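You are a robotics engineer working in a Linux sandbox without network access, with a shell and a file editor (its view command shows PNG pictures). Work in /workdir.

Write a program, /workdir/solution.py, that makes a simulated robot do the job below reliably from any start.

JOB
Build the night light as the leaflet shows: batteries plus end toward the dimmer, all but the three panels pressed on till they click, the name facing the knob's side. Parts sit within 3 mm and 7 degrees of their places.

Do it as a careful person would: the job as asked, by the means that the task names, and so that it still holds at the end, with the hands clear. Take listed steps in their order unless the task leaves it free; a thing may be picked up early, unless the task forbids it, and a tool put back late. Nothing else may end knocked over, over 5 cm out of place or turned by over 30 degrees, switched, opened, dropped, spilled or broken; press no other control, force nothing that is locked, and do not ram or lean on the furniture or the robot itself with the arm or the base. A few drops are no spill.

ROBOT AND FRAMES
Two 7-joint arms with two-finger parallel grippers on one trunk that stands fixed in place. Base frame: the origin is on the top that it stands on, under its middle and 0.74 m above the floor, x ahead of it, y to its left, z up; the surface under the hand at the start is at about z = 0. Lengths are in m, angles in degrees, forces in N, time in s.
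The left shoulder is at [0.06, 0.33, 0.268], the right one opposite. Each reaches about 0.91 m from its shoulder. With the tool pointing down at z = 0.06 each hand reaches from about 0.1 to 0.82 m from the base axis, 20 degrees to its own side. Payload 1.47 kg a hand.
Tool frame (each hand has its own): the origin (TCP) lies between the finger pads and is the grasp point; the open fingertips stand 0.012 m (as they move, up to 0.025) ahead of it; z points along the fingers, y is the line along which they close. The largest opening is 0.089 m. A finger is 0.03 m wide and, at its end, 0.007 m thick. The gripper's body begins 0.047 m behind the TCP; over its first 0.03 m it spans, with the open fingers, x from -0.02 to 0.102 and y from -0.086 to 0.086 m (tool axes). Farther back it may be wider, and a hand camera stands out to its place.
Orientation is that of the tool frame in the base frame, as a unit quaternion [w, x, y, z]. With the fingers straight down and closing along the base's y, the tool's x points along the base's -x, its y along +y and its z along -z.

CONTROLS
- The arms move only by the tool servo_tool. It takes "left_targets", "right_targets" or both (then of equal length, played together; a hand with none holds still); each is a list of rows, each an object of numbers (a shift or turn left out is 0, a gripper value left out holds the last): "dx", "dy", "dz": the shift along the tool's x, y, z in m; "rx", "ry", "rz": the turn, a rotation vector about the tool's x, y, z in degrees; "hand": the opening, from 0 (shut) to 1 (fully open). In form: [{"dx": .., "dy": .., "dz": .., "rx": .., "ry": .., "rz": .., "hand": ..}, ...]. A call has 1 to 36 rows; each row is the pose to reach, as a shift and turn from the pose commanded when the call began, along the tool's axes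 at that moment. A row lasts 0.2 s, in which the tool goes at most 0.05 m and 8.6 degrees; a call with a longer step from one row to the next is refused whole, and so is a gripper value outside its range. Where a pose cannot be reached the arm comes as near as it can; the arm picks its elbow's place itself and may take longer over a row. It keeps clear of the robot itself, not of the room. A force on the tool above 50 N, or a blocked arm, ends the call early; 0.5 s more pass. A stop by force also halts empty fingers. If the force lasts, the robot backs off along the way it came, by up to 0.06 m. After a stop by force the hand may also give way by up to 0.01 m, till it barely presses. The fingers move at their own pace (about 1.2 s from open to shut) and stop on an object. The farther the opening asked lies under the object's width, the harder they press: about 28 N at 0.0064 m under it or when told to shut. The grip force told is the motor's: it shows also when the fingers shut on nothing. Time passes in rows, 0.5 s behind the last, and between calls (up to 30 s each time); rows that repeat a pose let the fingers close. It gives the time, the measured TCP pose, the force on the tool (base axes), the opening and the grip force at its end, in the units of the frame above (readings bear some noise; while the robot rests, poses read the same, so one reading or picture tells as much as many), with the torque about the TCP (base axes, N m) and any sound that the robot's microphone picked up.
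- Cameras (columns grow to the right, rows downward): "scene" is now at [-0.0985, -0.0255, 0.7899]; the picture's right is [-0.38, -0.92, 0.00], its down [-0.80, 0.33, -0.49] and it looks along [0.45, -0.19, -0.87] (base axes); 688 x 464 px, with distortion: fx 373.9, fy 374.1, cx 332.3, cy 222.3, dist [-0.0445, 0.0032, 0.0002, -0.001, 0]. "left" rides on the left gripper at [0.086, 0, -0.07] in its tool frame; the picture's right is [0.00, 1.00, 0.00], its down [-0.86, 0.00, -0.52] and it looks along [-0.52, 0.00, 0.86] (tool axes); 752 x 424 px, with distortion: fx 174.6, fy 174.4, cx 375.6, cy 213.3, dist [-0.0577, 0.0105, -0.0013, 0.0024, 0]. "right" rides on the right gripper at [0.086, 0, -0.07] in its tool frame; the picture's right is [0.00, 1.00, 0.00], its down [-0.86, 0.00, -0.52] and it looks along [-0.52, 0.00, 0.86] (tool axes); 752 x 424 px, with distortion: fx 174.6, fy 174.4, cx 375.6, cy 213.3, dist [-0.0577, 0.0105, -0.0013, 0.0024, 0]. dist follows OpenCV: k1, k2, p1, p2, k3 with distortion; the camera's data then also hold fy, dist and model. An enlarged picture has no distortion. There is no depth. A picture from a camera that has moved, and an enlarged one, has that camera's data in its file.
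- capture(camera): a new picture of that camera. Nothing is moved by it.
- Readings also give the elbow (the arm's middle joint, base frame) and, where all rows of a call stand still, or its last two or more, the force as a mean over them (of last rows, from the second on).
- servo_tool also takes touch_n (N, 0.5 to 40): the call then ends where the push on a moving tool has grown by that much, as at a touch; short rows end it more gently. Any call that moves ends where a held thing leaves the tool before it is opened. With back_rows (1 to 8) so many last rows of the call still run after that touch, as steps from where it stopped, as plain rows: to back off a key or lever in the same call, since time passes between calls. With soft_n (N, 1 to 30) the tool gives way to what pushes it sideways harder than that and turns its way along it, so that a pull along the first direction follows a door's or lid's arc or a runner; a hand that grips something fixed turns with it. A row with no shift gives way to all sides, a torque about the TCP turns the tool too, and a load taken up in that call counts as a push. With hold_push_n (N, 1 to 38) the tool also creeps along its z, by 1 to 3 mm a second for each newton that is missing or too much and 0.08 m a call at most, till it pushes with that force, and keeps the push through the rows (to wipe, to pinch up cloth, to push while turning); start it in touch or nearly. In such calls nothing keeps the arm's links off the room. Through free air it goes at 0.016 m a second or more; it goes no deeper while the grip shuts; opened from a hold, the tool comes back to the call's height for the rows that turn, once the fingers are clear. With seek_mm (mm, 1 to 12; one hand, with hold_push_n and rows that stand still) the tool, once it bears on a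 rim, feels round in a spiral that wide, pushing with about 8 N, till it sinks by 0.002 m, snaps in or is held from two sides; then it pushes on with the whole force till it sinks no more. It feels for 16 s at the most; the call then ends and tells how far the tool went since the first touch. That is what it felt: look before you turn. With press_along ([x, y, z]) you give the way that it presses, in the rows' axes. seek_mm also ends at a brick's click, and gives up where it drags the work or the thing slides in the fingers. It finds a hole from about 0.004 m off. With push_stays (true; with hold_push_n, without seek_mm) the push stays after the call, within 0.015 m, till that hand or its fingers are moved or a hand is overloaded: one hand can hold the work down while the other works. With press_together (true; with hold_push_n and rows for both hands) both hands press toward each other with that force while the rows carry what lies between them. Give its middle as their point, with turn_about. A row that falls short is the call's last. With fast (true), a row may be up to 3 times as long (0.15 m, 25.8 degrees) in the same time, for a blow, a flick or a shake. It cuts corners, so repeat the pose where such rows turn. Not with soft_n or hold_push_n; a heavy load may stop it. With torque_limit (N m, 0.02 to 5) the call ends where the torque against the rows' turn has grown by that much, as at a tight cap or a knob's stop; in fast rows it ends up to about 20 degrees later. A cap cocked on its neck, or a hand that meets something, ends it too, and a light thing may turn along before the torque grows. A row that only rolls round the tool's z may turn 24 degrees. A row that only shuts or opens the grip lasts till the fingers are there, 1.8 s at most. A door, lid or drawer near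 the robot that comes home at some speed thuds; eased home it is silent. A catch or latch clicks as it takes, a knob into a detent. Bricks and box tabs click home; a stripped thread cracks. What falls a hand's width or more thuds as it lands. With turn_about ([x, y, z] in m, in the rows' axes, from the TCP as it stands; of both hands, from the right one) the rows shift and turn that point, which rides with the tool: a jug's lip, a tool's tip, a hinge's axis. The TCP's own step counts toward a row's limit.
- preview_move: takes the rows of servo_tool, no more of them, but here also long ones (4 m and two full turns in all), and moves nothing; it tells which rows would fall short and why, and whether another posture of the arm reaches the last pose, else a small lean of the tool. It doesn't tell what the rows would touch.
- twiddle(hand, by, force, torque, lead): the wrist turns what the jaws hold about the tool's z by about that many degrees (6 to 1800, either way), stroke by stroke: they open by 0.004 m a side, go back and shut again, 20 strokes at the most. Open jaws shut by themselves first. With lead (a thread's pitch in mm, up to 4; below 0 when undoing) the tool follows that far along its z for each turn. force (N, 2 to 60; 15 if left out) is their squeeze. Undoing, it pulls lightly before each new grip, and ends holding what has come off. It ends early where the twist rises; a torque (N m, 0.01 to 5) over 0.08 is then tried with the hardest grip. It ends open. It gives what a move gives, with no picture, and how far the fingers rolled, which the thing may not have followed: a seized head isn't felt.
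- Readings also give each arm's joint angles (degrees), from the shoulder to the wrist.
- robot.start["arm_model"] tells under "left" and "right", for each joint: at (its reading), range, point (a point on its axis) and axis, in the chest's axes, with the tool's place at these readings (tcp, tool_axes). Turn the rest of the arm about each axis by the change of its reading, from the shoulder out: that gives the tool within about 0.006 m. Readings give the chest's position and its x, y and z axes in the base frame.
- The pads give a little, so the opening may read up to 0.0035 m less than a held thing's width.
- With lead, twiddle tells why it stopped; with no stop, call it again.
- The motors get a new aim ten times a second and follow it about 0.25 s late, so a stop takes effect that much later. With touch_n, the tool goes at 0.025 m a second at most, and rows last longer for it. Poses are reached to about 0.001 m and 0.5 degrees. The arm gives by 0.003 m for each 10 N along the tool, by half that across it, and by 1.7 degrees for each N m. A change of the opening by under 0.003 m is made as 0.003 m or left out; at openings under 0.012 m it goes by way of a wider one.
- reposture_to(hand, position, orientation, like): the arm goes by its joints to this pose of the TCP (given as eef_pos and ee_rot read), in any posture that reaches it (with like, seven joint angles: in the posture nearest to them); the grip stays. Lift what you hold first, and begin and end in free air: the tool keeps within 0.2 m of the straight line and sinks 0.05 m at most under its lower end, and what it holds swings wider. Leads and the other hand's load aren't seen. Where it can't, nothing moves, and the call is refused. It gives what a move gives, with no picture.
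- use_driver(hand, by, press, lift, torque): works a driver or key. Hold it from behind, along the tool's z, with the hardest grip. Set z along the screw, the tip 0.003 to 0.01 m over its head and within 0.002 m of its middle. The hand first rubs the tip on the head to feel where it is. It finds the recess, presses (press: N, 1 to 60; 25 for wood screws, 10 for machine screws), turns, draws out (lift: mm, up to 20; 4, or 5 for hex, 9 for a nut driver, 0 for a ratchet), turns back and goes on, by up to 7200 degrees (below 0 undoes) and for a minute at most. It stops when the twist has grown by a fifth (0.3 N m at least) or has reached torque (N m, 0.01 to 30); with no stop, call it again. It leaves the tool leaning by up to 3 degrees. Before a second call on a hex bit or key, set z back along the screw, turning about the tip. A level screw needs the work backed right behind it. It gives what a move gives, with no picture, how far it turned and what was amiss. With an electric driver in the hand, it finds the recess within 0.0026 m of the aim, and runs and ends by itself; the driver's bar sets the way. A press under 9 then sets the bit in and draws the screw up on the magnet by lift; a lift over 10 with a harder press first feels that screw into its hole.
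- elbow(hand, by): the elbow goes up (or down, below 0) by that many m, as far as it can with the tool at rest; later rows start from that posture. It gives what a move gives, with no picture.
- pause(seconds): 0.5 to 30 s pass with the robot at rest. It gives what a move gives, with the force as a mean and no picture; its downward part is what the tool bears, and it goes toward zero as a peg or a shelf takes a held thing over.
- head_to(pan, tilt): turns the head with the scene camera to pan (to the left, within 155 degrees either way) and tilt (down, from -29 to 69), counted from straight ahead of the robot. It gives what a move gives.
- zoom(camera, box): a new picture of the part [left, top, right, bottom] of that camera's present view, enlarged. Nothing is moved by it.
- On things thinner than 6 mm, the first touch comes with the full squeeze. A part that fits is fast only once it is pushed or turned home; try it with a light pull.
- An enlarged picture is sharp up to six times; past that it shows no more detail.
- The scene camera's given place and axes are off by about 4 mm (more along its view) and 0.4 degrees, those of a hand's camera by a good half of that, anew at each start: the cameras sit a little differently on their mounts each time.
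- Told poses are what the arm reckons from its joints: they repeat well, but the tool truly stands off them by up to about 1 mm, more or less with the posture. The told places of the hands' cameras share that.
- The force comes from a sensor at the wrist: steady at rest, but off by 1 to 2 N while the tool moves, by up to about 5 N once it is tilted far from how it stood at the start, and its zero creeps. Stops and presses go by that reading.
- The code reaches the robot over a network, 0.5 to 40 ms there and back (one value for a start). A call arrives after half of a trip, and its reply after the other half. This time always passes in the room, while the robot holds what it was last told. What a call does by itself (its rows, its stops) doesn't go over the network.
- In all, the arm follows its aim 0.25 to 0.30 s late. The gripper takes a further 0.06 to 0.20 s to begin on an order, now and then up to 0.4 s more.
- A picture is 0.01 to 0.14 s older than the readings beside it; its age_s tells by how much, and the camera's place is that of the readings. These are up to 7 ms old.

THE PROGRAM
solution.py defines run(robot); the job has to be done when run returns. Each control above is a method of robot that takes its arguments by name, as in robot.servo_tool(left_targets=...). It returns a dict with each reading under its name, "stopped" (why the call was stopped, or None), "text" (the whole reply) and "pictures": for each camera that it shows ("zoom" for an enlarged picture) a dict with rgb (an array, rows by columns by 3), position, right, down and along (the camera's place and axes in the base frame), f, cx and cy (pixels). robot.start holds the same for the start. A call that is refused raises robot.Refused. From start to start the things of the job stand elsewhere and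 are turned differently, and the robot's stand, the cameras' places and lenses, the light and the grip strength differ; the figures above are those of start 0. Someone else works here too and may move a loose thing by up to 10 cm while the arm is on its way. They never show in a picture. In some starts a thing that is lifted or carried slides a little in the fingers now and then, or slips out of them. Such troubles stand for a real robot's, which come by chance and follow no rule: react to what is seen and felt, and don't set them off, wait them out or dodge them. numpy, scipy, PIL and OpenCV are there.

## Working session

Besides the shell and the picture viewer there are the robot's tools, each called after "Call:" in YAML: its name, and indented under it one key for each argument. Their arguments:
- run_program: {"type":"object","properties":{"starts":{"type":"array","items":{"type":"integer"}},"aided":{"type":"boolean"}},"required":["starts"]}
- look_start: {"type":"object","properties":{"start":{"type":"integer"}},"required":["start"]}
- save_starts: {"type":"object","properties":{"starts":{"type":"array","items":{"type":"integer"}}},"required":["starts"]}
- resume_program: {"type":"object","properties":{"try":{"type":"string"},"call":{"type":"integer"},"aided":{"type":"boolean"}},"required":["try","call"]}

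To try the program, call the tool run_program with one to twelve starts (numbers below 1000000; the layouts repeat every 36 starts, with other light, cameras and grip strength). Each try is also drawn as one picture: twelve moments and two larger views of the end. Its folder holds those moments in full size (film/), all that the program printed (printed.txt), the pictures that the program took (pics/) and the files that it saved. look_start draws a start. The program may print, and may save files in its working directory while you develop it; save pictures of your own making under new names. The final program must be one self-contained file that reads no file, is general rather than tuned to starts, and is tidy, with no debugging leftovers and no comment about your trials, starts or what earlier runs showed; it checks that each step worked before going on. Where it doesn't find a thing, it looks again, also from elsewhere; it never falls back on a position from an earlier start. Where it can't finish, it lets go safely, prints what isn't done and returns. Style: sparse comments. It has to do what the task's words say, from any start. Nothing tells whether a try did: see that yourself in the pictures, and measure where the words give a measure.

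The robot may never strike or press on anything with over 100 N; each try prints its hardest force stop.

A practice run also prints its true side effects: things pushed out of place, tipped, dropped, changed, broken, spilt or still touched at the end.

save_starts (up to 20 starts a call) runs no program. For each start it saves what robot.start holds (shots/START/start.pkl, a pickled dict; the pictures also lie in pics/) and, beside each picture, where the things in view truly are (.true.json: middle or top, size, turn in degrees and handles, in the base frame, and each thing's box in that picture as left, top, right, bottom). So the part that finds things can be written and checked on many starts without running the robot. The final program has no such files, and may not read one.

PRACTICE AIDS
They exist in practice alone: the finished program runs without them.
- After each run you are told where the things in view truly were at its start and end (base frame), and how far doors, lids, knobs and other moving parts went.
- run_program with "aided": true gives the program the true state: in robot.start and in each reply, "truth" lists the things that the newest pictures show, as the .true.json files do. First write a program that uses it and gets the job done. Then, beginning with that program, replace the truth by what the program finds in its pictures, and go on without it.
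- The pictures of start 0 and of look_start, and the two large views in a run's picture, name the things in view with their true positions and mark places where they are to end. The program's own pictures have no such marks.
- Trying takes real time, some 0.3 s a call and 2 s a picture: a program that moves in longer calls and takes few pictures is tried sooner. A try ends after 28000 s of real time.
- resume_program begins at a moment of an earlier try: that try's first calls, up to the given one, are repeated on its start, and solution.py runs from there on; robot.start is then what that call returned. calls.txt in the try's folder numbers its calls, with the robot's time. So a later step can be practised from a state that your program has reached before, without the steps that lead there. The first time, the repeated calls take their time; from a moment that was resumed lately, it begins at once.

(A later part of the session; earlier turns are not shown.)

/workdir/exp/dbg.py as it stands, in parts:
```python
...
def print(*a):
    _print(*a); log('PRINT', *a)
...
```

```bash
cd /workdir && cat > solution.py <<'EOF'
import numpy as np
def run(robot):
    s = robot.start
    def show(r, tag):
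        print(tag, r.get("time"), r.get("right_eef_pos"), r.get("right_ee_rot"), r.get("right_opening"), r.get("heard"), r.get("stopped"))
        for t in r.get("truth", []) or []:
            if "batter" in str(t.get("name", t)) and "board" not in str(t.get("name", t)):
                print("    ", {k: v for k, v in t.items() if k != "box"})
    show(s, "start")
    print(s.get("text"))
    for i in range(14):
        r = robot.capture(camera="scene")
        show(r, "cap")
        r = robot.pause(seconds=0.5)
        show(r, "pause")
EOF
cat exp/dbg.py | head -80; cat exp/drop.py; cat exp/mode_roll.py
```

```text
import pickle, time
np.set_printoptions(precision=2, suppress=True, linewidth=170)
LEVEL = 2
LOG = open('log.txt', 'w'); _print = print
def print(*a):
    _print(*a); log('PRINT', *a)
NAMES={'night light base':'base','wooden cover':'cover','white light strip':'strip','dimmer knob':'knob','pink star panel':'star','yellow moon panel':'moon','blue name panel':'name','panel stand':'stand','battery board':'board','leaflet':'leaflet'}
DBG = dict(calls=0, truth={}, pics=0, t=0)
def log(*a, level=1):
    if level <= LEVEL: _print(f"[{DBG['calls']}/{DBG['pics']}]", *a, flush=True, file=LOG)
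_call = Body.call
def call(self, control, **kw):
    DBG['calls'] += 1
    try: r = _call(self, control, **kw)
    except Trouble as t:
        log('REFUSED', control, kw.get('hand'), np.round(kw.get('like', 0)), {h: np.degrees(q).round() for h, q in self.room.posture.items()}, t); raise
    if r.get('heard'): log('HEARD', r['heard'])
    if r.get('stopped'): log('STOPPED', control, r['stopped'][:75], {h: self.tool[h][:3, 3].round(3) for h in HANDS if self.room.load[h]}, level=1)
    if control in ('zoom', 'capture'):
        DBG['pics'] += 1
        if 'truth' in r: DBG['truth'] = r['truth']
    return r
Body.call = call
_view = Eyes.view
def view(self, camera, picture, fingers=False):
    v = _view(self, camera, picture, fingers)
    pickle.dump(dict(jpg=cv2.imencode('.png', np.uint8(v.rgb))[1], pose=v.pose, focal=v.focal, centre=v.centre, clear=np.packbits(v.clear > .5), camera=camera, tool=dict(self.body.tool), poses=dict(self.room.poses), load=dict(self.room.load), built=list(self.room.built), done=list(self.room.done), opening=dict(self.room.opening), posture=dict(self.room.posture), truth=DBG['truth']), open(f"v{DBG['pics']}.pkl", 'wb'))
    return v
Eyes.view = view
_advance = Job.advance
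def advance(self, name):
    try: _advance(self, name)
    except Trouble: raise
    except Exception:
        import traceback; log('PRINT EXC', traceback.format_exc()[-700:]); raise
Job.advance = advance
HALF = {'base': 0, 'cover': 18, 'strip': 6.8, 'knob': 8.5, 'star': 41, 'moon': 41, 'name': 55, **dict.fromkeys(CELLS, 7), 'stand': 8.5, 'board': 4.5}
def report(tag, who, name, hand=None):
    room, body = who.room, who.body
    pose = body.tool[hand] @ room.load[hand][1] if hand else room.poses[name]
    T = [t for t in DBG['truth'] if NAMES.get(t['name'], CELLS[0] if t['name'] == 'battery' else None) == (CELLS[0] if name in CELLS else name)]
    line = f'  {tag} {name} {np.round(pose[:3, 3] * 1e3, 1)} {yaw_of(pose):.1f}'
    if T and tag not in ('aimed', 'released'):
        mid = apply(pose, [0, 0, HALF[name] * MM]); t = min(T, key=lambda t: np.linalg.norm(t['centre'] - mid))
        line += f" err {np.round((mid - t['centre']) @ levelled(pose, 0)[:3, :3] * 1e3, 1)[:2 if name == 'base' else 3]} {wrap(yaw_of(pose) - t['yaw']):.1f} tilt {t.get('tilt')}"
    log(line, level=1 if T or tag == 'stock' else 2)
_reposture = Body.reposture
def reposture(self, hand, q, halvings=2):
    q0 = self.room.posture[hand]
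    try: _reposture(self, hand, q, halvings)
    except Trouble as t:
        if 'another' in str(t) and halvings == 2: log('   OTHER', hand, np.degrees(q0).round(), np.degrees(q).round(), np.degrees(self.room.posture[hand]).round(), self.tool[hand][:3, 3])
        raise
Body.reposture = reposture


# debug: lets parts fall once
RNG = np.random.default_rng()
def arm_drops(names, lift=0.55):
    DBG['drops'] = {n: 'lift' if RNG.random() < lift else 'travel' for n in names}
def _drop(body, hand):
    name = body.room.load[hand][0]; DBG['drops'].pop(name)
    log('DROP', name, body.tool[hand][:3, 3].round(3), round(lean_of(body.tool[hand])))
    body.grip(hand, body.room.opening[hand] + 0.005); body.call('pause', seconds=0.5); body.grip(hand, 0)
    raise Trouble('left the tool')
_rise = Job.rise
def rise(self, hand):
    load = self.room.load[hand]
    if load and DBG.get('drops', {}).get(load[0]) == 'lift':
        self.body.nudge(hand, RNG.uniform(0.01, 0.11) * UP); _drop(self.body, hand)
    _rise(self, hand)
Job.rise = rise
_travel = Body.travel
def travel(self, hand, goal):
    load = self.room.load[hand]
    if load and DBG.get('drops', {}).get(load[0]) == 'travel':
        way = self.room.way(hand, goal)
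        if way:
            nodes = [self.room.posture[hand], *way]; u = RNG.uniform(0.1, len(way)); i = int(u)
            for q in [*nodes[1:i + 1], nodes[i] + (u - i) * (nodes[i + 1] - nodes[i])]:
                for p in np.linspace(self.room.posture[hand], q, int(np.abs(q - self.room.posture[hand])[:6].max()) + 2)[1:]:
                    tool = self.room.arms[hand].tool_at(p)[0]; x, y, z, w = Rotation.from_matrix(tool[:3, :3]).as_quat().tolist()
                    self.call("reposture_to", hand=hand, position=tool[:3, 3].tolist(), orientation=[w, x, y, z], like=np.degrees(p).tolist())
            _drop(self, hand)
    _travel(self, hand, goal)
Body.travel = travel
_print = lambda *a, _p=_print, **k: _p(*a, **k) if k or not str(a[0]).startswith('Trouble') else None


def run(robot):
    job = Job(robot); B, R = job.body, job.room; name = CELLS[0]
    job.survey(); job.search({name, 'base'})
    for h, v in ((0.13, 0), (0.04, 0.04), (0.13, 0.04), (0.04, 0.1), (0.13, 0.1), (0.13, 0.01), (0.04, 0.2), (0.13, 0.25)):
        for _ in range(4):
            try: job.misses = 0; job.pick(name); break
            except Trouble as t: print('pick', t); job.recover()
        if not any(R.load.values()): return
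        hand = job.hand
        place = next(filter(job.to_put, [flat(0.39, 0.17, 0, 0), flat(0.39, 0.17, 0, 180)]))
        put = job.to_put(place); job.go(put.column)
        B.slide(hand, raised(place @ put.twin @ job.held().pose, h))
        d = np.array([0, -v * 0.2, 0]) @ B.tool[hand][:3, :3]; n = 5
        rows = [dict(dx=float(d[0] * i), dy=float(d[1] * i), dz=float(d[2] * i), **({'hand': 0.3} if i > 1 else {})) for i in range(1, n + 1)]
        R.load[hand] = None
        y0 = B.tool[hand][1, 3]
        B.call('servo_tool', **{hand + '_targets': rows}); job.rise(hand); B.call('pause', seconds=10)
        B.call('capture', camera=hand); T = [t for t in DBG['truth'] if t['name'] == 'battery' and t['centre'][2] < 0.01]
        if not T: B.call('capture', camera='scene'); T = [t for t in DBG['truth'] if t['name'] == 'battery' and t['centre'][2] < 0.01]
        print('DROP', h, v, 'from y', round(y0, 3), 'to', round(B.tool[hand][1, 3], 3), [(t['centre'], t['yaw']) for t in T])
        if not T: return
        R.poses[name] = flat(*T[0]['centre'][:2], 0, T[0]['yaw'])
```

Call:
resume_program:
  try: "043_start410"
  call: 44
  aided: true

```text
start 410: the program ran to its end; ended at 77 s after 28 calls; force stops 0; side effects: nl cell1 on the floor; picture: runs/044_start410/film.png
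truly, at the start (base frame, m): night light base middle [0.314, -0.037, 0.026], turned -4.0 degrees; yellow moon panel middle [0.341, -0.204, 0.046], turned -81.0 degrees; blue name panel middle [0.356, -0.298, 0.06], turned -81.0 degrees; pink star panel middle [0.33, -0.13, 0.046], turned -81.0 degrees; battery middle [0.083, 0.165, 0.013], turned -74.0 degrees; battery middle [0.131, 0.179, 0.013], turned -74.0 degrees; white light strip middle [0.226, 0.338, 0.007], turned -72.0 degrees; wooden cover middle [0.079, -0.124, 0.018], turned 14.0 degrees; dimmer knob middle [0.339, 0.154, 0.009], turned -143.0 degrees; leaflet middle [0.539, 0.034, 0.133], turned -93.0 degrees; panel stand middle [0.344, -0.224, 0.009], turned -81.0 degrees; battery board middle [0.106, 0.171, 0.005], turned -74.0 degrees
truly, at the end (base frame, m): night light base middle [0.314, -0.037, 0.026], turned -4.0 degrees; yellow moon panel middle [0.341, -0.204, 0.046], turned -81.0 degrees; blue name panel middle [0.356, -0.298, 0.06], turned -81.0 degrees; pink star panel middle [0.33, -0.13, 0.046], turned -81.0 degrees; battery middle [0.083, 0.165, 0.013], turned -74.0 degrees; battery middle [0.476, 0.573, -0.733], turned -124.0 degrees; white light strip middle [0.226, 0.338, 0.007], turned -72.0 degrees; wooden cover middle [0.079, -0.124, 0.018], turned 14.0 degrees; dimmer knob middle [0.339, 0.154, 0.009], turned -143.0 degrees; panel stand middle [0.344, -0.224, 0.009], turned -81.0 degrees; leaflet middle [0.539, 0.034, 0.133], turned -93.0 degrees; battery board middle [0.106, 0.171, 0.005], turned -74.0 degrees
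: [-0.743, -0.723]}
pause 74.2 [0.2516, -0.0462, 0.1597] [0.0, 0.999, -0.041, -0.002] 0.0 None None
     {'name': 'battery', 'centre': [0.083, 0.165, 0.013], 'size': [0.049, 0.014, 0.015], 'yaw': -74.0, 'tilt': 9, 'foot_top_z': [0.005, 0.021]}
     {'name': 'battery', 'centre': [0.476, 0.573, -0.733], 'size': [0.049, 0.014, 0.015], 'yaw': -124.0, 'tilt': 151, 'foot_top_z': [-0.743, -0.723]}
cap None None None None None None
     {'name': 'battery', 'centre': [0.083, 0.165, 0.013], 'size': [0.049, 0.014, 0.015], 'yaw': -74.0, 'tilt': 9, 'foot_top_z': [0.005, 0.021]}
     {'name': 'battery', 'centre': [0.476, 0.573, -0.733], 'size': [0.049, 0.014, 0.015], 'yaw': -124.0, 'tilt': 151, 'foot_top_z': [-0.743, -0.723]}
pause 75.2 [0.2516, -0.0462, 0.1597] [0.0, 0.999, -0.041, -0.002] 0.0 None None
     {'name': 'battery', 'centre': [0.083, 0.165, 0.013], 'size': [0.049, 0.014, 0.015], 'yaw': -74.0, 'tilt': 9, 'foot_top_z': [0.005, 0.021]}
     {'name': 'battery', 'centre': [0.476, 0.573, -0.733], 'size': [0.049, 0.014, 0.015], 'yaw': -124.0, 'tilt': 151, 'foot_top_z': [-0.743, -0.723]}
cap None None None None None None
     {'name': 'battery', 'centre': [0.083, 0.165, 0.013], 'size': [0.049, 0.014, 0.015], 'yaw': -74.0, 'tilt': 9, 'foot_top_z': [0.005, 0.021]}
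     {'name': 'battery', 'centre': [0.476, 0.573, -0.733], 'size': [0.049, 0.014, 0.015], 'yaw': -124.0, 'tilt': 151, 'foot_top_z': [-0.743, -0.723]}
pause 76.3 [0.2516, -0.0462, 0.1597] [0.0, 0.999, -0.041, -0.002] 0.0 None None
     {'name': 'battery', 'centre': [0.083, 0.165, 0.013], 'size': [0.049, 0.014, 0.015], 'yaw': -74.0, 'tilt': 9, 'foot_top_z': [0.005, 0.021]}
     {'name': 'battery', 'centre': [0.476, 0.573, -0.733], 'size': [0.049, 0.014, 0.015], 'yaw': -124.0, 'tilt': 151, 'foot_top_z': [-0.743, -0.723]}
cap None None None None None None
     {'name': 'battery', 'centre': [0.083, 0.165, 0.013], 'size': [0.049, 0.014, 0.015], 'yaw': -74.0, 'tilt': 9, 'foot_top_z': [0.005, 0.021]}
     {'name': 'battery', 'centre': [0.476, 0.573, -0.733], 'size': [0.049, 0.014, 0.015], 'yaw': -124.0, 'tilt': 151, 'foot_top_z': [-0.743, -0.723]}
pause 77.3 [0.2516, -0.0462, 0.1597] [0.0, 0.999, -0.041, -0.002] 0.0 None None
     {'name': 'battery', 'centre': [0.083, 0.165, 0.013], 'size': [0.049, 0.014, 0.015], 'yaw': -74.0, 'tilt': 9, 'foot_top_z': [0.005, 0.021]}
     {'name': 'battery', 'centre': [0.476, 0.573, -0.733], 'size': [0.049, 0.014, 0.015], 'yaw': -124.0, 'tilt': 151, 'foot_top_z': [-0.743, -0.723]}
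```

```bash
cd /workdir && head -c 4200 runs/044_start410/printed.txt | cut -c1-200 | grep -v "0.083, 0.165"; sed -n 493,670p /tmp/final_043.py
```

```text
start 63.0 [0.2515, -0.0463, 0.1597] [0.0, 0.999, -0.041, -0.002] 0.0 thud stopped (right hand): the held thing left the tool; the commanded pose is now the measured one
     {'name': 'battery', 'centre': [0.33, 0.338, 0.007], 'size': [0.049, 0.014, 0.015], 'yaw': -14.0, 'tilt': 89, 'foot_top_z': [0.0, 0.015]}
time: 63.0
left_eef_pos: [0.2059, 0.122, 0.6276]
left_ee_rot: [0.0, 0.887, -0.461, 0.0]
left_ft_force: [-0.5, 0.0, -0.3]
left_moment: [0.0, -0.07, 0.0]
left_opening: 0.0889
left_grip_force: 0.1
left_joint angles: [48.1, -8.0, 5.0, 49.0, 1.1, 138.9, -1.0]
left_elbow: [0.0639, 0.319, 0.5651]
right_eef_pos: [0.2515, -0.0463, 0.1597]
right_ee_rot: [0.0, 0.999, -0.041, -0.002]
right_ft_force: [0.3, 0.0, -0.3]
right_moment: [-0.01, 0.04, 0.0]
right_opening: 0.0
right_grip_force: 22.1
right_joint angles: [54.1, -19.5, 1.7, 148.5, 1.0, 51.1, 59.8]
right_elbow: [0.03, -0.3678, 0.562]
chest position: [-0.0, -0.0, 0.268]
chest axes: [[1.0, 0.0, 0.0], [0.0, 1.0, 0.0], [0.0, 0.0, 1.0]]
head pan, tilt: [-0.1, 66.0]
heard: thud
stopped (right hand): the held thing left the tool; the commanded pose is now the measured one
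cap None None None None None None
     {'name': 'battery', 'centre': [0.33, 0.338, 0.007], 'size': [0.049, 0.014, 0.015], 'yaw': -14.0, 'tilt': 89, 'foot_top_z': [0.0, 0.015]}
pause 64.0 [0.2516, -0.0462, 0.1597] [0.0, 0.999, -0.041, -0.002] 0.0 thud None
     {'name': 'battery', 'centre': [0.464, 0.64, -0.709], 'size': [0.049, 0.014, 0.015], 'yaw': -123.0, 'tilt': 105, 'foot_top_z': [-0.735, -0.683]}
cap None None None None None None
     {'name': 'battery', 'centre': [0.466, 0.639, -0.7], 'size': [0.049, 0.014, 0.015], 'yaw': -105.0, 'tilt': 90, 'foot_top_z': [-0.725, -0.675]}
pause 65.0 [0.2516, -0.0462, 0.1597] [0.0, 0.999, -0.041, -0.002] 0.0 None None
     {'name': 'battery', 'centre': [0.476, 0.573, -0.733], 'size': [0.049, 0.014, 0.015], 'yaw': -124.0, 'tilt': 151, 'foot_top_z': [-0.743, -0.723]}
cap None None None None None None
     {'name': 'battery', 'centre': [0.476, 0.573, -0.733], 'size': [0.049, 0.014, 0.015], 'yaw': -124.0, 'tilt': 151, 'foot_top_z': [-0.743, -0.723]}
pause 66.1 [0.2516, -0.0462, 0.1597] [0.0, 0.999, -0.041, -0.002] 0.0 None None
     {'name': 'battery', 'centre': [0.476, 0.573, -0.733], 'size': [0.049, 0.014, 0.015], 'yaw': -124.0, 'tilt': 151, 'foot_top_z': [-0.743, -0.723]}
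cap None None None None None None
     {'name': 'battery', 'centre': [0.476, 0.573, -0.733], 'size': [0.049, 0.014, 0.015], 'yaw': -124.0, 'tilt': 151, 'foot_top_z': [-0.743, -0.723]}
pause 67.1 [0.2516, -0.0462, 0.1597] [0.0, 0.999, -0.041, -0.002] 0.0 None None
     {'name': 'battery', 'centre': [0.476, 0.573, -0.733], 'size': [0.049, 0.014, 0.015], 'yaw': -124.0, 'tilt': 151, 'foot_top_z': [-0.743, -0.723]}
cap None None None None None None
# ---------------------------------------------------------------- the things of the job
# Each has its origin under its middle. On the base x points to the dimmer and -y to the knob's side.

CELL_PLACES, CELL_ROW, SLOT_ROW, DIMMER = (-60.1, 1.95), -11, 13, (68, -11)
SLOTS = {"moon": (-64, 27.4), "name": (0, 51.4), "star": (64, 19.4)}
CELLS, PANELS = ("first battery", "second battery"), ("star", "moon", "name")
GAUGED, ROUND = ("knob", *PANELS), (*CELLS, "knob")
ORDER = (*CELLS, "strip", "cover", "knob", *PANELS)
THINGS = ("base", "stand", "board", "cover", "strip", *PANELS, *CELLS, "knob")
LYING = frame((0, 0, 7 * MM), turn("y", 90))
UPRIGHT = frame(rotation=turn("x", 90))
TABLE_SIZE = np.array([0.85, 1.4])
SHEET = frame((0, -95 * MM, 2 * MM), turn("x", 62))


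def base_solids():
    solids = [block("black", 0, 0, 196, 58, 2.1, 6.45, pitch=3), block("black", 0, 0, 186, 48, 6, 12.65, edges=False)]
    for x in (-60, 60):
        solids += [post("skip", x, SLOT_ROW, 2.3, 12, 22.5, 12, edges=False)]
    for x in CELL_PLACES:
        for kind, dx in (("steel", -27.72), ("brass", 27.72)):
            solids += [block(kind, x + dx, CELL_ROW, 1.6, 9.6, 26.1, 26.4, pitch=1.5),
                       block("skip", x + dx, CELL_ROW, 1.7, 9.7, 12, 26.1, edges=False)]
        for dx, length, width in ((-9.53, 3, 0.9), (9.53, 3.3, 0.9), (9.53, 0.9, 3.3)):
            solids += [block("print", x + dx, CELL_ROW, length, width, 12.65, 12.7, pitch=1)]
        solids += [block("black", x + dx, CELL_ROW + dy, 6, 3, 12, 25, edges=False)
                   for dx in (-17.5, 17.5) for dy in (-8.9, 8.9)]
    return solids + [post("black", *DIMMER, 7.9, 12, 24.25, edges=False), post("steel", *DIMMER, 8.08, 24.25, 24.55),
                     post("skip", *DIMMER, 4.6, 24.55, 43.5, 12, edges=False),
                     post("skip", *DIMMER, 3.1, 43.5, 52, 12, edges=False)]


def cell_solids():
    return [post("cell", 0, 0, 7, -24.4, 10.25, 32, place=LYING), post("white", 0, 0, 7, 10.25, 24.4, 32, place=LYING),
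            post("skip", 0, 0, 2.5, 24.4, 25.7, 8, place=LYING, edges=False)]


def strip_solids():
    return [block("white", 0, 0, 156, 14, 0, 13.2)] + [
        block("led", 14 * i, 0, 4.35, 4.35, 13.2, 13.6, pitch=1.5) for i in range(-5, 6)] + [
        post("hole", x, 0, 2.5, -0.02, 0, 16) for x in (-60, 60)]


def cover_solids():
    return [block("wood", 0, 0, 196, 58, 0, 36, pitch=3), post("hole", *DIMMER, 5.6, 36, 36.02)] + [
        block("hole", x, SLOT_ROW, length, 5, 36, 36.02, pitch=1.5) for x, length in SLOTS.values()]


def knob_solids():
    return [post("black", 0, 0, 10.7, 0, 8, 36, pitch=1.5), post("steel", 0, 0, 10.5, 8, 17, 36)]


def panel_solids(kind, slot, outlines):
    tab = rectangle(0.7 - slot / 2, slot / 2 - 0.7, 0, 12)
    return [Solid(kind, outline, -2, 2, UPRIGHT) for outline in [tab, *outlines]]


def star_outlines():
    inner, outer = circle(0, 56, 11.85, 5, 54), circle(0, 56, 24.7, 5, 90)
    return [[(-12.8, 12), (12.8, 12), (6.6, 39), (-6.6, 39)], rectangle(-6.6, 6.6, 39, 50), inner] + [
        [inner[i], outer[i], inner[(i + 1) % 5]] for i in range(5)]


SOLIDS = {
    "base": base_solids(), **dict.fromkeys(CELLS, cell_solids()), "strip": strip_solids(),
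    "cover": cover_solids(), "knob": knob_solids(),
    "star": panel_solids("pink", SLOTS["star"][1], star_outlines()),
    "name": panel_solids("sky", SLOTS["name"][1], [[(-35.7, 12), (35.7, 12), *circle(0, 74.2, 35.7, 19, 0, 180)]]),
    "moon": panel_solids("yellow", SLOTS["moon"][1], [[(-17, 12), (17, 12), (8.5, 38), (-8.5, 38)], circle(0, 59.1, 22.85, 32)]),
    "stand": [block("wood", 0, 0, 260, 50, 0, 16.5, pitch=4)],
    "board": [block("wood", 0, 0, 90, 100, 0, 6, pitch=4)],
    "leaflet": [block("skip", 0, 148.5, 420, 297, -2, 0, place=SHEET, edges=False)], "table": [],
}


# The bare shapes by which the two long parts are seen when they are not the right way up.
PLAIN = {"cover": SOLIDS["cover"][:1], "strip": [block("metal", 0, 0, 156, 14, 0, 13.2)]}


def finger_solids(opening):
    """The pad, core and outer step of both fingers in the tool frame; the links behind them are skipped."""
    half, tip = opening / 2 / MM, tip_lead(opening) / MM
    pieces = (("black", -14.5, 13.26, 0, 2.3, -35.6, -0.9), ("black", -13.5, 15.7, 2.2, 7.02, -37, -1.9),
              ("black", -8, 7.63, 6, 13.98, -37, -10.9), ("skip", -19, 19, 4, 45, -70, -35),
              ("skip", -19, 19, -4, 5, -70, -34))
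    return [Solid(kind, rectangle(x0, x1, *sorted((side * (half + y0), side * (half + y1)))), tip + z0, tip + z1,
                  pitch=1.5, edges=kind != "skip") for side in (-1, 1) for kind, x0, x1, y0, y1, z0, z1 in pieces]


def hand_solids(opening):
    """Generous shapes of what a hand's camera sees of the hand."""
    half, tip = opening / 2 / MM, tip_lead(opening) / MM
    pieces = ((-16, 16.5, -0.3, 8, tip - 39, tip), (-9, 9, 0, 15, tip - 39, tip - 9.5),
              (-20, 20, 2, 23, tip - 50, tip - 29), (-20, 20, -half / 2 + 2, 52, -70, tip - 47))
    return [block("skip", 0, 0, 46, 130, -80, -43, edges=False)] + [
        Solid("skip", rectangle(x0, x1, *sorted((side * (half + y0), side * (half + y1)))), z0, z1, edges=False)
        for side in (-1, 1) for x0, x1, y0, y1, z0, z1 in pieces]


def box(length, width, z0, z1, x=0, y=0, place=np.eye(4)):
    """A box given in mm, as the pose of its middle and its half sizes."""
    return place @ frame(np.array([x, y, (z0 + z1) / 2]) * MM), np.array([length, width, z1 - z0]) / 2 * MM


SHAFT = box(9, 9, 0, 52, *DIMMER)
# The table's boxes are the two walls of its corner and the room kept for what stands in its far corners.
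BULK = {
    "base": [box(196, 58, 0, 13), box(16, 16, 0, 25, *DIMMER), SHAFT, *(box(5, 5, 0, 22.5, x, SLOT_ROW) for x in (-60, 60)),
             *(box(14, 21, 0, 25.5, x + dx, CELL_ROW) for x in CELL_PLACES for dx in (-21.5, 21.5))],
    **dict.fromkeys(CELLS, [box(51, 14, 0, 14)]),
    "strip": [box(156, 14, 0, 13.2)], "cover": [box(196, 58, 0, 36)], "knob": [box(21, 21, 0, 17)],
    "star": [box(48, 4, 0, 81)], "name": [box(72, 4, 0, 110)], "moon": [box(46, 4, 0, 82)],
    "stand": [box(260, 50, 0, 17)], "board": [box(90, 100, 0, 6)],
    "leaflet": [box(420, 297, -40, 0, y=148.5, place=SHEET), box(420, 60, 0, 265, y=70)],
    "table": [box(1000, 4000, -740, 2500, x=925), box(4000, 1000, -740, 2500, y=1270),
              box(230, 260, 0, 130, 310, 570), box(230, 260, 0, 170, 310, -570)],
}


def seat(x, y, z):
    return frame(np.array([x, y, z]) * MM)


SEATS = {
    "base": seat(0, 0, 0),
    **{name: seat(x, CELL_ROW, 17) for name, x in zip(CELLS, CELL_PLACES)},
    "strip": seat(0, SLOT_ROW, 17.2), "cover": seat(0, 0, 8), "knob": seat(*DIMMER, 45),
    **{name: seat(SLOTS[name][0], SLOT_ROW, 32) for name in PANELS},
}


def tipped(degrees, height):
    return frame((0, 0, height * MM), turn("x", degrees))


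def resting(name, *turns):
    """Poses in which a part that is turned like that lies on the table, with its middle over the origin."""
    middle, half = BULK[name][0]
    return [frame(np.abs(spin[2]) @ half * UP, spin) @ inv(middle) for spin in itertools.starmap(turn, turns)]


# How each thing stands when it is laid out or has landed well, and roughly how else the small ones may fall.
STANDING = {**dict.fromkeys(SOLIDS, [tipped(0, 0)]), **dict.fromkeys(CELLS, [tipped(0, 6), tipped(0, 0)]),
            **dict.fromkeys(PANELS, [tipped(0, 5)]), "knob": [tipped(0, 0), tipped(0, 16.5), tipped(0, 44)]}
FALLEN = {**dict.fromkeys(CELLS, [tipped(0, 12), tipped(0, 22)]), "knob": [tipped(90, 11), tipped(90, 55), tipped(180, 17)]}
# How a part can be set on the table, in stages that lead to its seat: a long part is turned over by way of its end.
RESTS = {
    **{name: [resting(name, ("x", 0))] for name in CELLS},
    **{name: [resting(name, ("x", 90), ("x", -90))] for name in PANELS},
    **{name: [resting(name, ("x", 0)), resting(name, ("y", 90), ("y", -90)), resting(name, ("x", 90), ("x", -90), ("x", 180))]
       for name in PLAIN},
    "knob": [resting("knob", ("x", degrees)) for degrees in (0, 90, 180)],
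}


def middle_of(name, pose):
    return (pose @ BULK[name][0][0])[:3, 3]


def corners_of(name, pose, margin=0.0):
    signs = np.array(list(itertools.product((-1, 1), repeat=3)))
    return np.vstack([apply(pose @ place, signs * (half + margin)) for place, half in BULK[name]])


def lowest(solids, pose):
    return min(apply(pose, solid.corners)[:, 2].min() for solid in solids)


def stands(name, pose):
    return pose[2, 2] > 0.9999 and any(abs(pose[2, 3] - rest[2, 3]) < 0.5 * MM for rest in STANDING[name])


def holder_of(name, pose):
    """The board or stand that the part is in, if any."""
    if not stands(name, pose) or pose[2, 3] < MM:
        return None
    return "board" if name in CELLS else "stand" if name in PANELS else None
```

```bash
cd /workdir && cp /tmp/final_043.py solution.py && cat dev/t_slips.py | head -40; for f in runs/0{19,21,25,30,31,33,34,37,38,39,41,42}_*/log.txt; do awk -v f=$f '/plan /{p=$3" "$4} /STOPPED.*left the|has left the/{ if (p ~ /battery/) print f, p, $0}' $f; done | cut -c1-230 | sed 's/stopped (.* hand): the held thing left the tool; the commanded pose is now//'
```

```text
import re,glob,numpy as np
for R in sorted(glob.glob('/workdir/runs/03[0-9]_*')+glob.glob('/workdir/runs/041_*')):
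    try: L=open(R+'/log.txt').read().split('\n')
    except: continue
    base=None; name=None; out=[]; stage=''
    for l in L:
        t=re.sub(r'^\[\d+/\d+\] +','',l)
        m=re.match(r'(stock|spot|close) base \[([^]]*)\]',t)
        if m: base=np.array(m[2].split(),float)[:2]/1e3
        if t.startswith('plan'): name=t.split()[1][:4]; stage='lift'
        if t.startswith('load') and stage=='lift': stage='carry'
        if t.startswith(('spot base','spot cover')) and stage=='carry': stage='DOWN'
        if t.startswith('close'): stage='INSERT'
        m=re.search(r'STOPPED (\w+).*held thing.*array\(\[([^]]*)\]',t)
        if m:
            p=np.array(m[2].replace(',',' ').split(),float); out.append(f"{name}:{stage}:d{np.linalg.norm(p[:2]-base)*100:.0f}z{p[2]*100:.0f}")
    if out: print(R.split('/')[-1][:3],R.split('start')[-1],' '.join(out))
runs/033_start119/log.txt first battery [41/13] STOPPED reposture_to stopped (right hand): the held thing left the tool; the commanded pose is n {'right': array([ 0.28, -0.19,  0.16])}
runs/037_start26/log.txt first battery [40/13] STOPPED servo_tool stopped in row 1 (left hand): the held thing left the tool; the commanded p {'left': array([0.31, 0.01, 0.16])}
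runs/038_start12/log.txt first battery [47/14] STOPPED servo_tool stopped in row 1 (left hand): the held thing left the tool; the commanded p {'left': array([ 0.11, -0.11,  0.06])}
runs/038_start12/log.txt first battery [49/14] STOPPED servo_tool stopped in row 2 (left hand): the held thing left the tool; the commanded p {}
runs/038_start12/log.txt second battery [140/27] STOPPED servo_tool stopped in row 6 (left hand): the held thing left the tool; the commanded p {'left': array([0.46, 0.01, 0.28])}
runs/038_start200/log.txt first battery [45/14] STOPPED servo_tool stopped in row 3 (right hand): the held thing left the tool; the commanded  {'right': array([ 0.45, -0.2 ,  0.08])}
runs/038_start200/log.txt second battery [146/27] STOPPED servo_tool stopped in row 6 (left hand): the held thing left the tool; the commanded p {'left': array([ 0.35, -0.12,  0.18])}
runs/038_start7/log.txt second battery [123/22] STOPPED servo_tool stopped in row 3 (left hand): the held thing left the tool; the commanded p {}awk: fatal: cannot open file `runs/021_*/log.txt' for reading: No such file or directory
awk: fatal: cannot open file `runs/025_*/log.txt' for reading: No such file or directory
```

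```bash
cd /workdir && cat src/i_plans.py; sed -n 411,492p /tmp/final_043.py
```

```text
# ---------------------------------------------------------------- choosing grasps

# In mm: width between the pads, openings to come and to let go with, height of the fingertips on the part,
# how far over its seat it first meets the night light, and how far at most it rests if it went in right.
Handling = namedtuple("Handling", "width entry release tips meets rests")
HANDLING = {
    **dict.fromkeys(CELLS, Handling(14, 26, 20, 4, 9.5, 8)), "strip": Handling(14, 28, 19, 7.7, 5.5, 3.4),
    "cover": Handling(58, 76, 70, 18, 5, 2.9), "knob": Handling(21, 36, 29, 4, 7, 5.3),
    "star": Handling(4, 20, 14, 51, 12, 7), "name": Handling(4, 20, 14, 78, 12, 7), "moon": Handling(4, 20, 14, 52, 12, 7),
}
# In mm: how high up a fallen panel can be taken by its edges, and its width there.
EDGE_HOLDS = {"star": ((44, 28), (6, 18)), "moon": ((59, 45.7), (6, 26)), "name": ((78, 71.4), (55, 71.4), (6, 50))}
# The way round that a battery is taken slantwise, how far past its middle, and its width there.
CELL_HOLDS = ((0, 0, 49.5), (180, 0, 49.5), (90, 0, 14), (-90, 0, 14), (90, -12, 14), (-90, -12, 14))
# The pose is the tool's in the part's frame. Only a final grasp will do for bringing the part into its seat.
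Grasp = namedtuple("Grasp", "cost pose width entry release final")
Put = namedtuple("Put", "merit column twin")
Plan = namedtuple("Plan", "merit grasp column")


def top_grasps(name):
    part = HANDLING[name]
    offsets = {"strip": (0, 25, -25, 50, -50), "cover": (0, 30, -30, 60, -60)}.get(name, (0,))
    tilts = (0, 15, -15, 30, -30, 45, -45, 55, -55)[:1 if name in CELLS else 9 if name in PANELS else 5]
    rolls = (0, 12, -12, 24, -24) if name in CELLS else (0,)
    yaws = range(0, 360, 30) if name == "knob" else (0, 180)
    for offset, yaw, tilt, roll in itertools.product(offsets, yaws, tilts, rolls):
        tips = part.tips + (13 * np.sin(np.radians(abs(tilt))) if name in ("strip", "knob") else 9 * (abs(tilt) > 30))
        axis = 7 if name in CELLS else tips
        pivot = pointing_down((offset * MM, 0, axis * MM), yaw) @ frame(rotation=turn("y", tilt) @ turn("x", roll))
        cost = (abs(offset) / 15 + abs(tilt) / (2 if name == "strip" else 5) + abs(roll) / 4) * MM
        tool = pivot @ frame((0, 0, (axis - tips) * MM - tip_lead(part.width * MM)))
        # A camera that comes close over the cover would see nothing of the base.
        blind = name == "cover" and np.all(np.abs(apply(tool, (0.086, 0, -0.07))) < (0.13, 1, 0.07))
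        yield Grasp(cost, tool, *np.multiply(part[:3], MM), not blind)


def sparing_grasps():
    """Shallow and off-centre grasps of a battery that is hemmed in: by its sides, or by its ends."""
    sides = [((x, 0, z), yaw, 14) for x in (0, 14, -14, 28, -28) for z in (3, 6) for yaw in (0, 180)]
    ends = [((0.3, y, z), yaw, 49.5) for y in (0, 11, -11) for z in (5, 10) for yaw in (90, -90)]
    for tips, yaw, width in sides + ends:
        tool = pointing_down(np.multiply(tips, MM), yaw) @ frame((0, 0, -tip_lead(width * MM)))
        cost = 20 + tips[2] / 2 + np.hypot(*tips[:2]) / 8
        yield Grasp(cost * MM, tool, *np.array([width, width + 12, width + 7]) * MM, False)


def corner_holds(name):
    """Where the corner of a finger may go: a frame whose x is gripped, the tilt from its z to its y,
    how deep and how high in it, the width there (all in mm), and whether that is a final grasp."""
    if name == "knob":
        for yaw, tilt in itertools.product(range(0, 360, 30), (45, 35, 55, 135, 125)):
            reach = 1 + 29 * np.sin(np.radians(tilt))
            yield flat(0, 0, 0, yaw), tilt, 10.3, reach if tilt < 90 else 17 - reach, 21.3, tilt < 90
    elif name in CELLS:
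        for tilt, (yaw, depth, width) in itertools.product((45, 30, 55), CELL_HOLDS):
            across, up, _ = turn("z", tilt) @ (28.6, 0, 0)
            yield flat(0, 0, 0, yaw), tilt, depth + across, 2 + up, width, False
    elif name in PANELS:
        for yaw, tilt, (height, width) in itertools.product((0, 180), (45, 35, 55, 70, 90), EDGE_HOLDS[name]):
            yield flat(0, 0, 0, yaw), tilt, 2.2, height, width, height > 12
    elif name in PLAIN:
        middle, half = BULK[name][0]
        for end, side, tilt, height in itertools.product((90, -90), range(0, 360, 90), (45, 35, 55, 90), (20, 50)):
            spin = turn("y", end) @ turn("z", side)
            width, thickness, _ = 2 * half @ np.abs(spin) / MM
            yield middle @ frame(rotation=spin), tilt, min(20, thickness - 1.5) - thickness / 2, height, width, False


def corner_grasps(name):
    """Slanted grasps, by the fingers' corners, with which a quarter turn stands a lying part up."""
    for (place, tilt, depth, height, width, final), camera_side in itertools.product(corner_holds(name), (1, -1)):
        spin = turn("x", -tilt) @ turn("z", -90 * camera_side) @ DOWN
        corner = (14.3 * MM * (-camera_side if tilt <= 90 else camera_side), 0, tip_lead(width * MM) - 0.9 * MM)
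        tool = place @ frame(np.array([0, -depth, height]) * MM, spin) @ frame(np.negative(corner))
        cost = 20 + abs(tilt % 90.1 - 45) / 8 + 4 * (not final) + 2 * (name in PLAIN and height > 20) + 4 * (name in CELLS)
        yield Grasp(cost * MM, tool, *np.array([width, width + 12, width + 7]) * MM, final)


@functools.cache
def grasps(name):
    """All ways to hold a part, cheapest first; each also with jaws that open less, for a tight place."""
    wide = [*top_grasps(name), *(sparing_grasps() if name in CELLS else ()), *corner_grasps(name)]
    tight = [grasp._replace(cost=grasp.cost + 5 * MM, entry=grasp.width + 6 * MM,
                            release=min(grasp.release, grasp.width + 6 * MM)) for grasp in wide]
    return sorted(wide + tight, key=lambda grasp: grasp.cost)


def fingertips(opening):
    outside = opening / 2 + 0.007
    return np.array(list(itertools.product((-0.0143, 0.0143), (-outside, outside), [tip_lead(opening) - 0.9 * MM])))


def twins(name, pose):
    """The poses in which a part looks and works the same."""
    if name in CELLS:
        return [pose @ LYING @ flat(0, 0, 0, roll) @ inv(LYING) for roll in range(-24, 25, 12)]
    return [pose @ flat(0, 0, 0, yaw) for yaw in range(0, 360, {"knob": 30, "strip": 180}.get(name, 360))]


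def stage_of(name, pose):
    return int(np.argmax([max(pose[2, :3] @ rest[2, :3] for rest in rests) for rests in RESTS[name]]))


def best_of(options):
    return max(filter(None, options), key=lambda option: option[0], default=None)


class Planner:
    MIDDLE = (0.3, 0.0)

    def __init__(self, room):
        self.room, self.shoves = room, []

    def column(self, name, pose, hand, grasp, opening):
        """The way down to the part in that pose with that grasp, or None."""
        tool = pose @ grasp.pose
        if tool[2, 2] > -0.55 or abs(tool[2, 1]) > 0.65:
            return None
        holder, seated = holder_of(name, pose), self.room.is_seated(name, pose)
        tips = apply(tool, np.vstack([fingertips(opening), fingertips(grasp.width)]))
        if tips[:, 2].min() < (pose[2, 3] if holder else 0) - 1.5 * MM or seated and not grasp.final:
            return None
        touching = [thing for thing in self.room.built if thing != "knob"] if seated else [holder]
        with self.room.without(name):
            return self.room.column(hand, tool, self.room.climb(name, pose), opening, (name, inv(grasp.pose)), touching)

    def picks(self, name, pose):
        """A function that gives, and remembers, the column for taking the part with a hand and its nth grasp."""
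        return functools.cache(lambda hand, n: self.column(name, pose, hand, grasps(name)[n], grasps(name)[n].entry))

    def to_put(self, name, hand, grasp, pose):
        """The best column for putting the part there with level jaws, and the twin pose that goes with it.
        A panel held by its edges may go in either way round; the name is then turned afterwards."""
        turned = [pose @ flat(0, 0, 0, 180)] if name in PANELS and grasp.width > 0.01 and pose[2, 2] > 0.9 else []
        options = []
        for twin in twins(name, pose) + turned:
            column = abs((twin @ grasp.pose)[2, 1]) < 0.1 and self.column(name, twin, hand, grasp, grasp.release)
            detour = 0.012 * (name == "name" and twin[:3, 1] @ pose[:3, 1] < 0)
            options.append(column and Put(column.merit - detour, column, inv(pose) @ twin))
        return best_of(options)

    def to_carry(self, name, picks, goal, enough=ENOUGH_ROOM - 0.005):
        best = None
        for n, grasp in enumerate(grasps(name)):
            if best and best.merit > enough - grasp.cost:
                break
            for hand in HANDS:
                pick = picks(hand, n)
                put = pick and (not best or pick.merit - grasp.cost > best.merit) and self.to_put(name, hand, grasp, goal)
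                best = best_of([best, put and Plan(min(pick.merit, put.merit) - grasp.cost, grasp, pick)])
        return best

    def room_round(self, name, poses):
        """How far a part in each of those poses is from all else."""
        balls = balls_round(name)
        with self.room.without(name):
            return box_gaps(np.array([apply(pose, balls[:, :3]) for pose in poses]), balls[:, 3], self.room.boxes())

    def free_places(self, name, stage):
        """Free places for a part on the table, the roomiest first."""
        for rest in RESTS[name][stage]:
            spots = np.array([flat(x, y, 0, yaw) for x in np.arange(0.2, 0.46, 0.04)
                              for y in np.arange(-0.42, 0.3, 0.04) for yaw in range(0, 360, 30)])
            gaps = self.room_round(name, spots @ rest)
            merits = np.minimum(gaps, 0.06) - 0.05 * np.linalg.norm(spots[:, :2, 3] - self.MIDDLE, axis=1)
            yield from (spots[i] @ rest for i in np.argsort(-merits)[:280:7] if gaps[i] > 0.015)

    def stopovers(self, name, start, reaches):
        """The free places that reaches accepts and from which the part can be carried to its seat, or a stage nearer."""
        direct = filter(reaches, self.free_places(name, 0))
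        for _ in range(8):
            plans = [(self.to_carry(name, self.picks(name, place), self.room.seat(name)), place)
                     for place in itertools.islice(direct, 6)]
            plans = sorted((pair for pair in plans if pair[0]), key=lambda pair: -pair[0].merit)
            yield from (place for _, place in plans)
        for stage in range(1, stage_of(name, start) + 1):
            for place in filter(reaches, self.free_places(name, stage)):
                picks = self.picks(name, place)
                if any(self.to_carry(name, picks, goal, -1) for goal in self.free_places(name, stage - 1)):
                    yield place

    def to_fetch(self, name):
        """A plan to carry the part to its seat, or else to a stopover."""
        start = self.room.poses[name]
        carry = functools.partial(self.to_carry, name, self.picks(name, start))
        stopovers = self.stopovers(name, start, lambda place: carry(place, -1))
        return carry(self.room.seat(name)) or next(map(carry, stopovers), None)

    def to_shove(self, name):
        """For a part that is hemmed in: the column over it, the tool's pose on it and a step into the open; or None."""
        pose = self.room.poses[name]
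        middle, centres = middle_of(name, pose), apply(pose, balls_round(name)[:, :3])
        steps = np.array([turn("z", yaw)[:, 0] for yaw in range(0, 360, 30)]) * (0.024 if name in ROUND else 0.05)
        merits = sum(self.room_round(name, [frame(share * step) @ pose for step in steps]) for share in (0.3, 1))
        merits -= 0.3 * np.linalg.norm((middle + steps)[:, :2] - self.MIDDLE, axis=1)
        for place, step in self.shoves:
            merits -= 0.02 * (np.linalg.norm(place - middle) < 0.012) * (unit(steps) @ unit(step)).clip(0) ** 3
        points = [middle, *centres[np.argsort(np.linalg.norm(centres - middle, axis=1))][3:20:4]]
        tops = [point + (1 - first_hit(point + UP, -UP[None], [(SOLIDS[name], pose)])[1].clip(0, 2)) * UP for point in points]
        steps = steps[np.argsort(-merits)[:3]]
        for step, top, tilt, yaw, hand in itertools.product(steps, tops, (0, 30), range(0, 360, 30), HANDS):
            tool = pointing_down(top, yaw) @ frame(rotation=turn("y", tilt)) @ frame((0, 0, -tip_lead(0)))
            with self.room.without(name):
                start, end = (self.room.column(hand, at, 0.11, 0.0, touching=[None]) for at in (tool, frame(step) @ tool))
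            if start and end:
                self.shoves.append((middle, step))
                return start, tool, step
        return None

    def to_press(self, name):
        """A plan for pressing on the part's top with the shut fingertips."""
        top, seat, best = 2 * BULK[name][0][1][2], self.room.seat(name), None
        for roll in (0, 12, -12, 24, -24):
            cost = abs(roll) / 3 * MM
            if best and best.merit > ENOUGH_ROOM - 0.005 - cost:
                break
            for yaw, hand in itertools.product(range(0, 360, 30 if name in ("knob", "cover") else 180), HANDS):
                edge = pointing_down((0, 0, top), yaw) @ frame(rotation=turn("x", roll))
                tool = edge @ frame((0, -0.006 * np.sign(roll), -tip_lead(0)))
                column = self.room.column(hand, seat @ tool, self.room.climb(name, seat) - top, 0.0, touching=self.room.built)
                best = best_of([best, column and Plan(column.merit - cost, Grasp(cost, tool, 0, 0, 0, True), column)])
        return best
# By link, in mm from the shoulder of the upright left arm; the right arm is its mirror image.
ARM_BALLS = [
    (0, chain((0, 0, -245, 68), (0, 0, -140, 52), 3)),
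    (1, chain((0, 15, -75, 54), (0, 40, 0, 54), 2)),
    (2, chain((0, -25, 0, 50))), (2, chain((0, -80, 0, 50), (0, -65, 110, 50), 3)),
    (2, chain((0, 0, 115, 50), (0, 0, 190, 50), 2)),
    (3, chain((10, -25, 245, 56))), (3, chain((52, -30, 293, 48), (52, 20, 293, 48), 2)),
    (4, chain((52, 72, 293, 48), (-20, 55, 380, 46), 3)),
    (4, chain((-20, 0, 380, 48), (-25, 0, 480, 46), 3)),
    (5, chain((-25, 50, 525, 36))), (5, chain((-25, 75, 580, 34), (-25, 65, 636, 42), 2)),
    (6, chain((-25, -5, 636, 50))), (6, chain((-101, 0, 620, 46), (-101, 0, 700, 44), 2)),
]
MAST_BALLS = np.vstack([chain((-15, 0, 25, 52)), chain((50, 0, 100, 30), (-70, 0, 100, 36), 4),
                        chain((-25, 0, 140, 26), (-140, 0, 720, 26), 16), chain((-130, 0, 790, 80))])


def spun(axis, angles):
    """Rotation matrices about one axis, or one axis each, by angles in radians."""
    return Rotation.from_rotvec(axis * angles[:, None]).as_matrix()


class Arm:
    def __init__(self, model, chest):
        self.range = np.radians(model["range"])
        self.points, self.axes = np.add(model["point"], chest), unit(np.array(model["axis"]))
        upright = self.links(-np.radians([model["at"]]))[0]
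        self.points = np.array([apply(T, p) for T, p in zip(upright, self.points)])
        self.axes = np.array([T[:3, :3] @ a for T, a in zip(upright, self.axes)])
        tool_axes = Rotation.from_matrix(np.transpose(model["tool_axes"])).as_matrix()
        self.tool = upright[7] @ frame(np.add(model["tcp"], chest), tool_axes)
        self.shoulder = self.points[1]
        self.ball_link = np.concatenate([[link] * len(balls) for link, balls in ARM_BALLS])
        balls = np.vstack([balls for _, balls in ARM_BALLS])
        self.sense = np.sign(self.axes[0, 2])
        self.ball_centre, self.ball_radius = self.shoulder + balls[:, :3] * (1, -self.sense, 1), balls[:, 3]

    def links(self, q):
        """For postures q (n by 7, radians): how the eight links have moved from standing upright."""
        T = np.tile(np.eye(4), (len(q), 8, 1, 1))
        for i, (point, axis) in enumerate(zip(self.points, self.axes)):
            T[:, i + 1, :3, :3] = spun(axis, q[:, i])
            T[:, i + 1, :3, 3] = point - T[:, i + 1, :3, :3] @ point
            T[:, i + 1] = T[:, i] @ T[:, i + 1]
        return T

    def tool_at(self, q):
        return self.links(np.atleast_2d(q))[:, 7] @ self.tool

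    def balls(self, q):
        T = self.links(np.atleast_2d(q))[:, self.ball_link]
        return np.einsum("nkij,kj->nki", T[..., :3, :3], self.ball_centre) + T[..., :3, 3]

    def postures(self, tool, rolls=np.radians(np.arange(-172, 173, 2.0))):
        """Every posture within the joints' ranges that has the tool there and its last joint at one of rolls."""
        shoulder, elbow, wrist, flange = self.points[[1, 3, 4, 6]]
        moved = tool @ inv(self.tool)
        link6 = moved[:3, :3] @ spun(self.axes[6], -rolls)
        reach = apply(moved, flange) + link6 @ (wrist - flange) - shoulder
        upper, fore = elbow - shoulder, wrist - elbow
        lengths = np.linalg.norm(upper), np.linalg.norm(fore)
        cosine = (dots(reach, reach) - lengths[0] ** 2 - lengths[1] ** 2) / (2 * np.prod(lengths))
        bend = np.arccos(np.clip(cosine, -1, 1)) + np.arctan2(upper[0], upper[2]) - np.arctan2(fore[0], fore[2])
        link4 = spun(self.axes[3], bend)
        bent, line = unit(upper + link4 @ fore), unit(reach)
        swung = spun(unit(np.cross(bent, line)), np.arccos(np.clip(dots(bent, line), -1, 1)))
        a, b = swung @ link4 @ self.axes[4], link6 @ self.axes[5]
        fixed = dots(a, line) * dots(b, line)
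        by_cos, by_sin = dots(a, b) - fixed, dots(np.cross(line, a), b)
        ratio = -fixed / np.maximum(np.hypot(by_cos, by_sin), 1e-9)
        real, sense, found = (np.abs(cosine) < 0.995) & (np.abs(ratio) <= 1), self.sense, []
        for side, lean in itertools.product((-1, 1), repeat=2):
            U = spun(line, np.arctan2(by_sin, by_cos) + side * np.arccos(np.clip(ratio, -1, 1))) @ swung
            W = np.swapaxes(U @ link4, 1, 2) @ link6
            found.append(np.c_[sense * np.arctan2(lean * U[:, 1, 2], lean * U[:, 0, 2]),
                               lean * np.arccos(np.clip(U[:, 2, 2], -1, 1)),
                               sense * np.arctan2(lean * U[:, 2, 1], -lean * U[:, 2, 0]), bend,
                               sense * np.arctan2(-W[:, 0, 1], W[:, 1, 1]),
                               np.arctan2(-W[:, 2, 0], W[:, 2, 2]), rolls][real])
        q = np.vstack(found)
        return q[np.all((q > self.range[:, 0] + 0.03) & (q < self.range[:, 1] - 0.03), 1)]
```

```bash
cd /workdir && ls runs | sed 's/_.*//' | uniq -c | tr '\n' ' '; echo; python3 dev/t_slips.py; for r in runs/035_* runs/040_* runs/043_*; do n=$(grep -c "left the" $r/printed.txt); [ $n -gt 0 ] && echo $r $n; done
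```

```text
      1 002       1 004       1 005       1 006       1 007       1 008       1 009       1 010       1 011       1 012       1 013       3 014      12 015       1 016       1 017       4 018       8 019       6 024       8 027       4 028       4 029       7 030      12 031       5 032      12 033       5 034      12 035       1 036       6 037      10 038      10 039      12 040       5 041       6 042      12 043       1 044 
030 26 cove:lift:d25z16 star:lift:d23z21 star:INSERT:d16z58 star:INSERT:d8z10 star:carry:d21z26 star:carry:d22z13
030 3 name:carry:d24z26 name:INSERT:d21z59
030 6 name:lift:d41z23
031 105 cove:lift:d25z16 cove:lift:d26z18
032 19 stri:lift:d37z17 cove:lift:d21z7
033 116 star:lift:d17z20 star:carry:d16z7
033 119 firs:carry:d6z16
034 116 stri:carry:d2z16
034 119 stri:lift:d22z17 knob:lift:d12z16
034 120 knob:carry:d6z38
034 3 stri:lift:d20z17
037 203 stri:lift:d44z5
037 204 stri:carry:d4z16 stri:lift:d10z18 stri:lift:d34z35
037 206 moon:lift:d29z21
037 207 stri:lift:d36z5
037 26 firs:DOWN:d6z16
038 12 firs:INSERT:d6z6 seco:carry:d38z28 stri:carry:d33z23
038 200 firs:DOWN:d6z8 seco:carry:d7z18
038 24 moon:lift:d32z21
038 32 moon:carry:d35z24 moon:lift:d34z16 name:carry:d39z27 name:carry:d62z50 name:INSERT:d4z12 name:lift:d1z24
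039 204 cove:carry:d30z24 knob:carry:d21z16
041 19 cove:lift:d0z18
runs/035_start200 5
runs/035_start203 1
runs/035_start204 2
runs/035_start206 2
runs/035_start207 3
runs/040_start300 1
runs/040_start301 4
runs/040_start305 1
runs/040_start308 1
runs/040_start309 1
runs/040_start310 1
runs/040_start311 1
runs/043_start410 1
```

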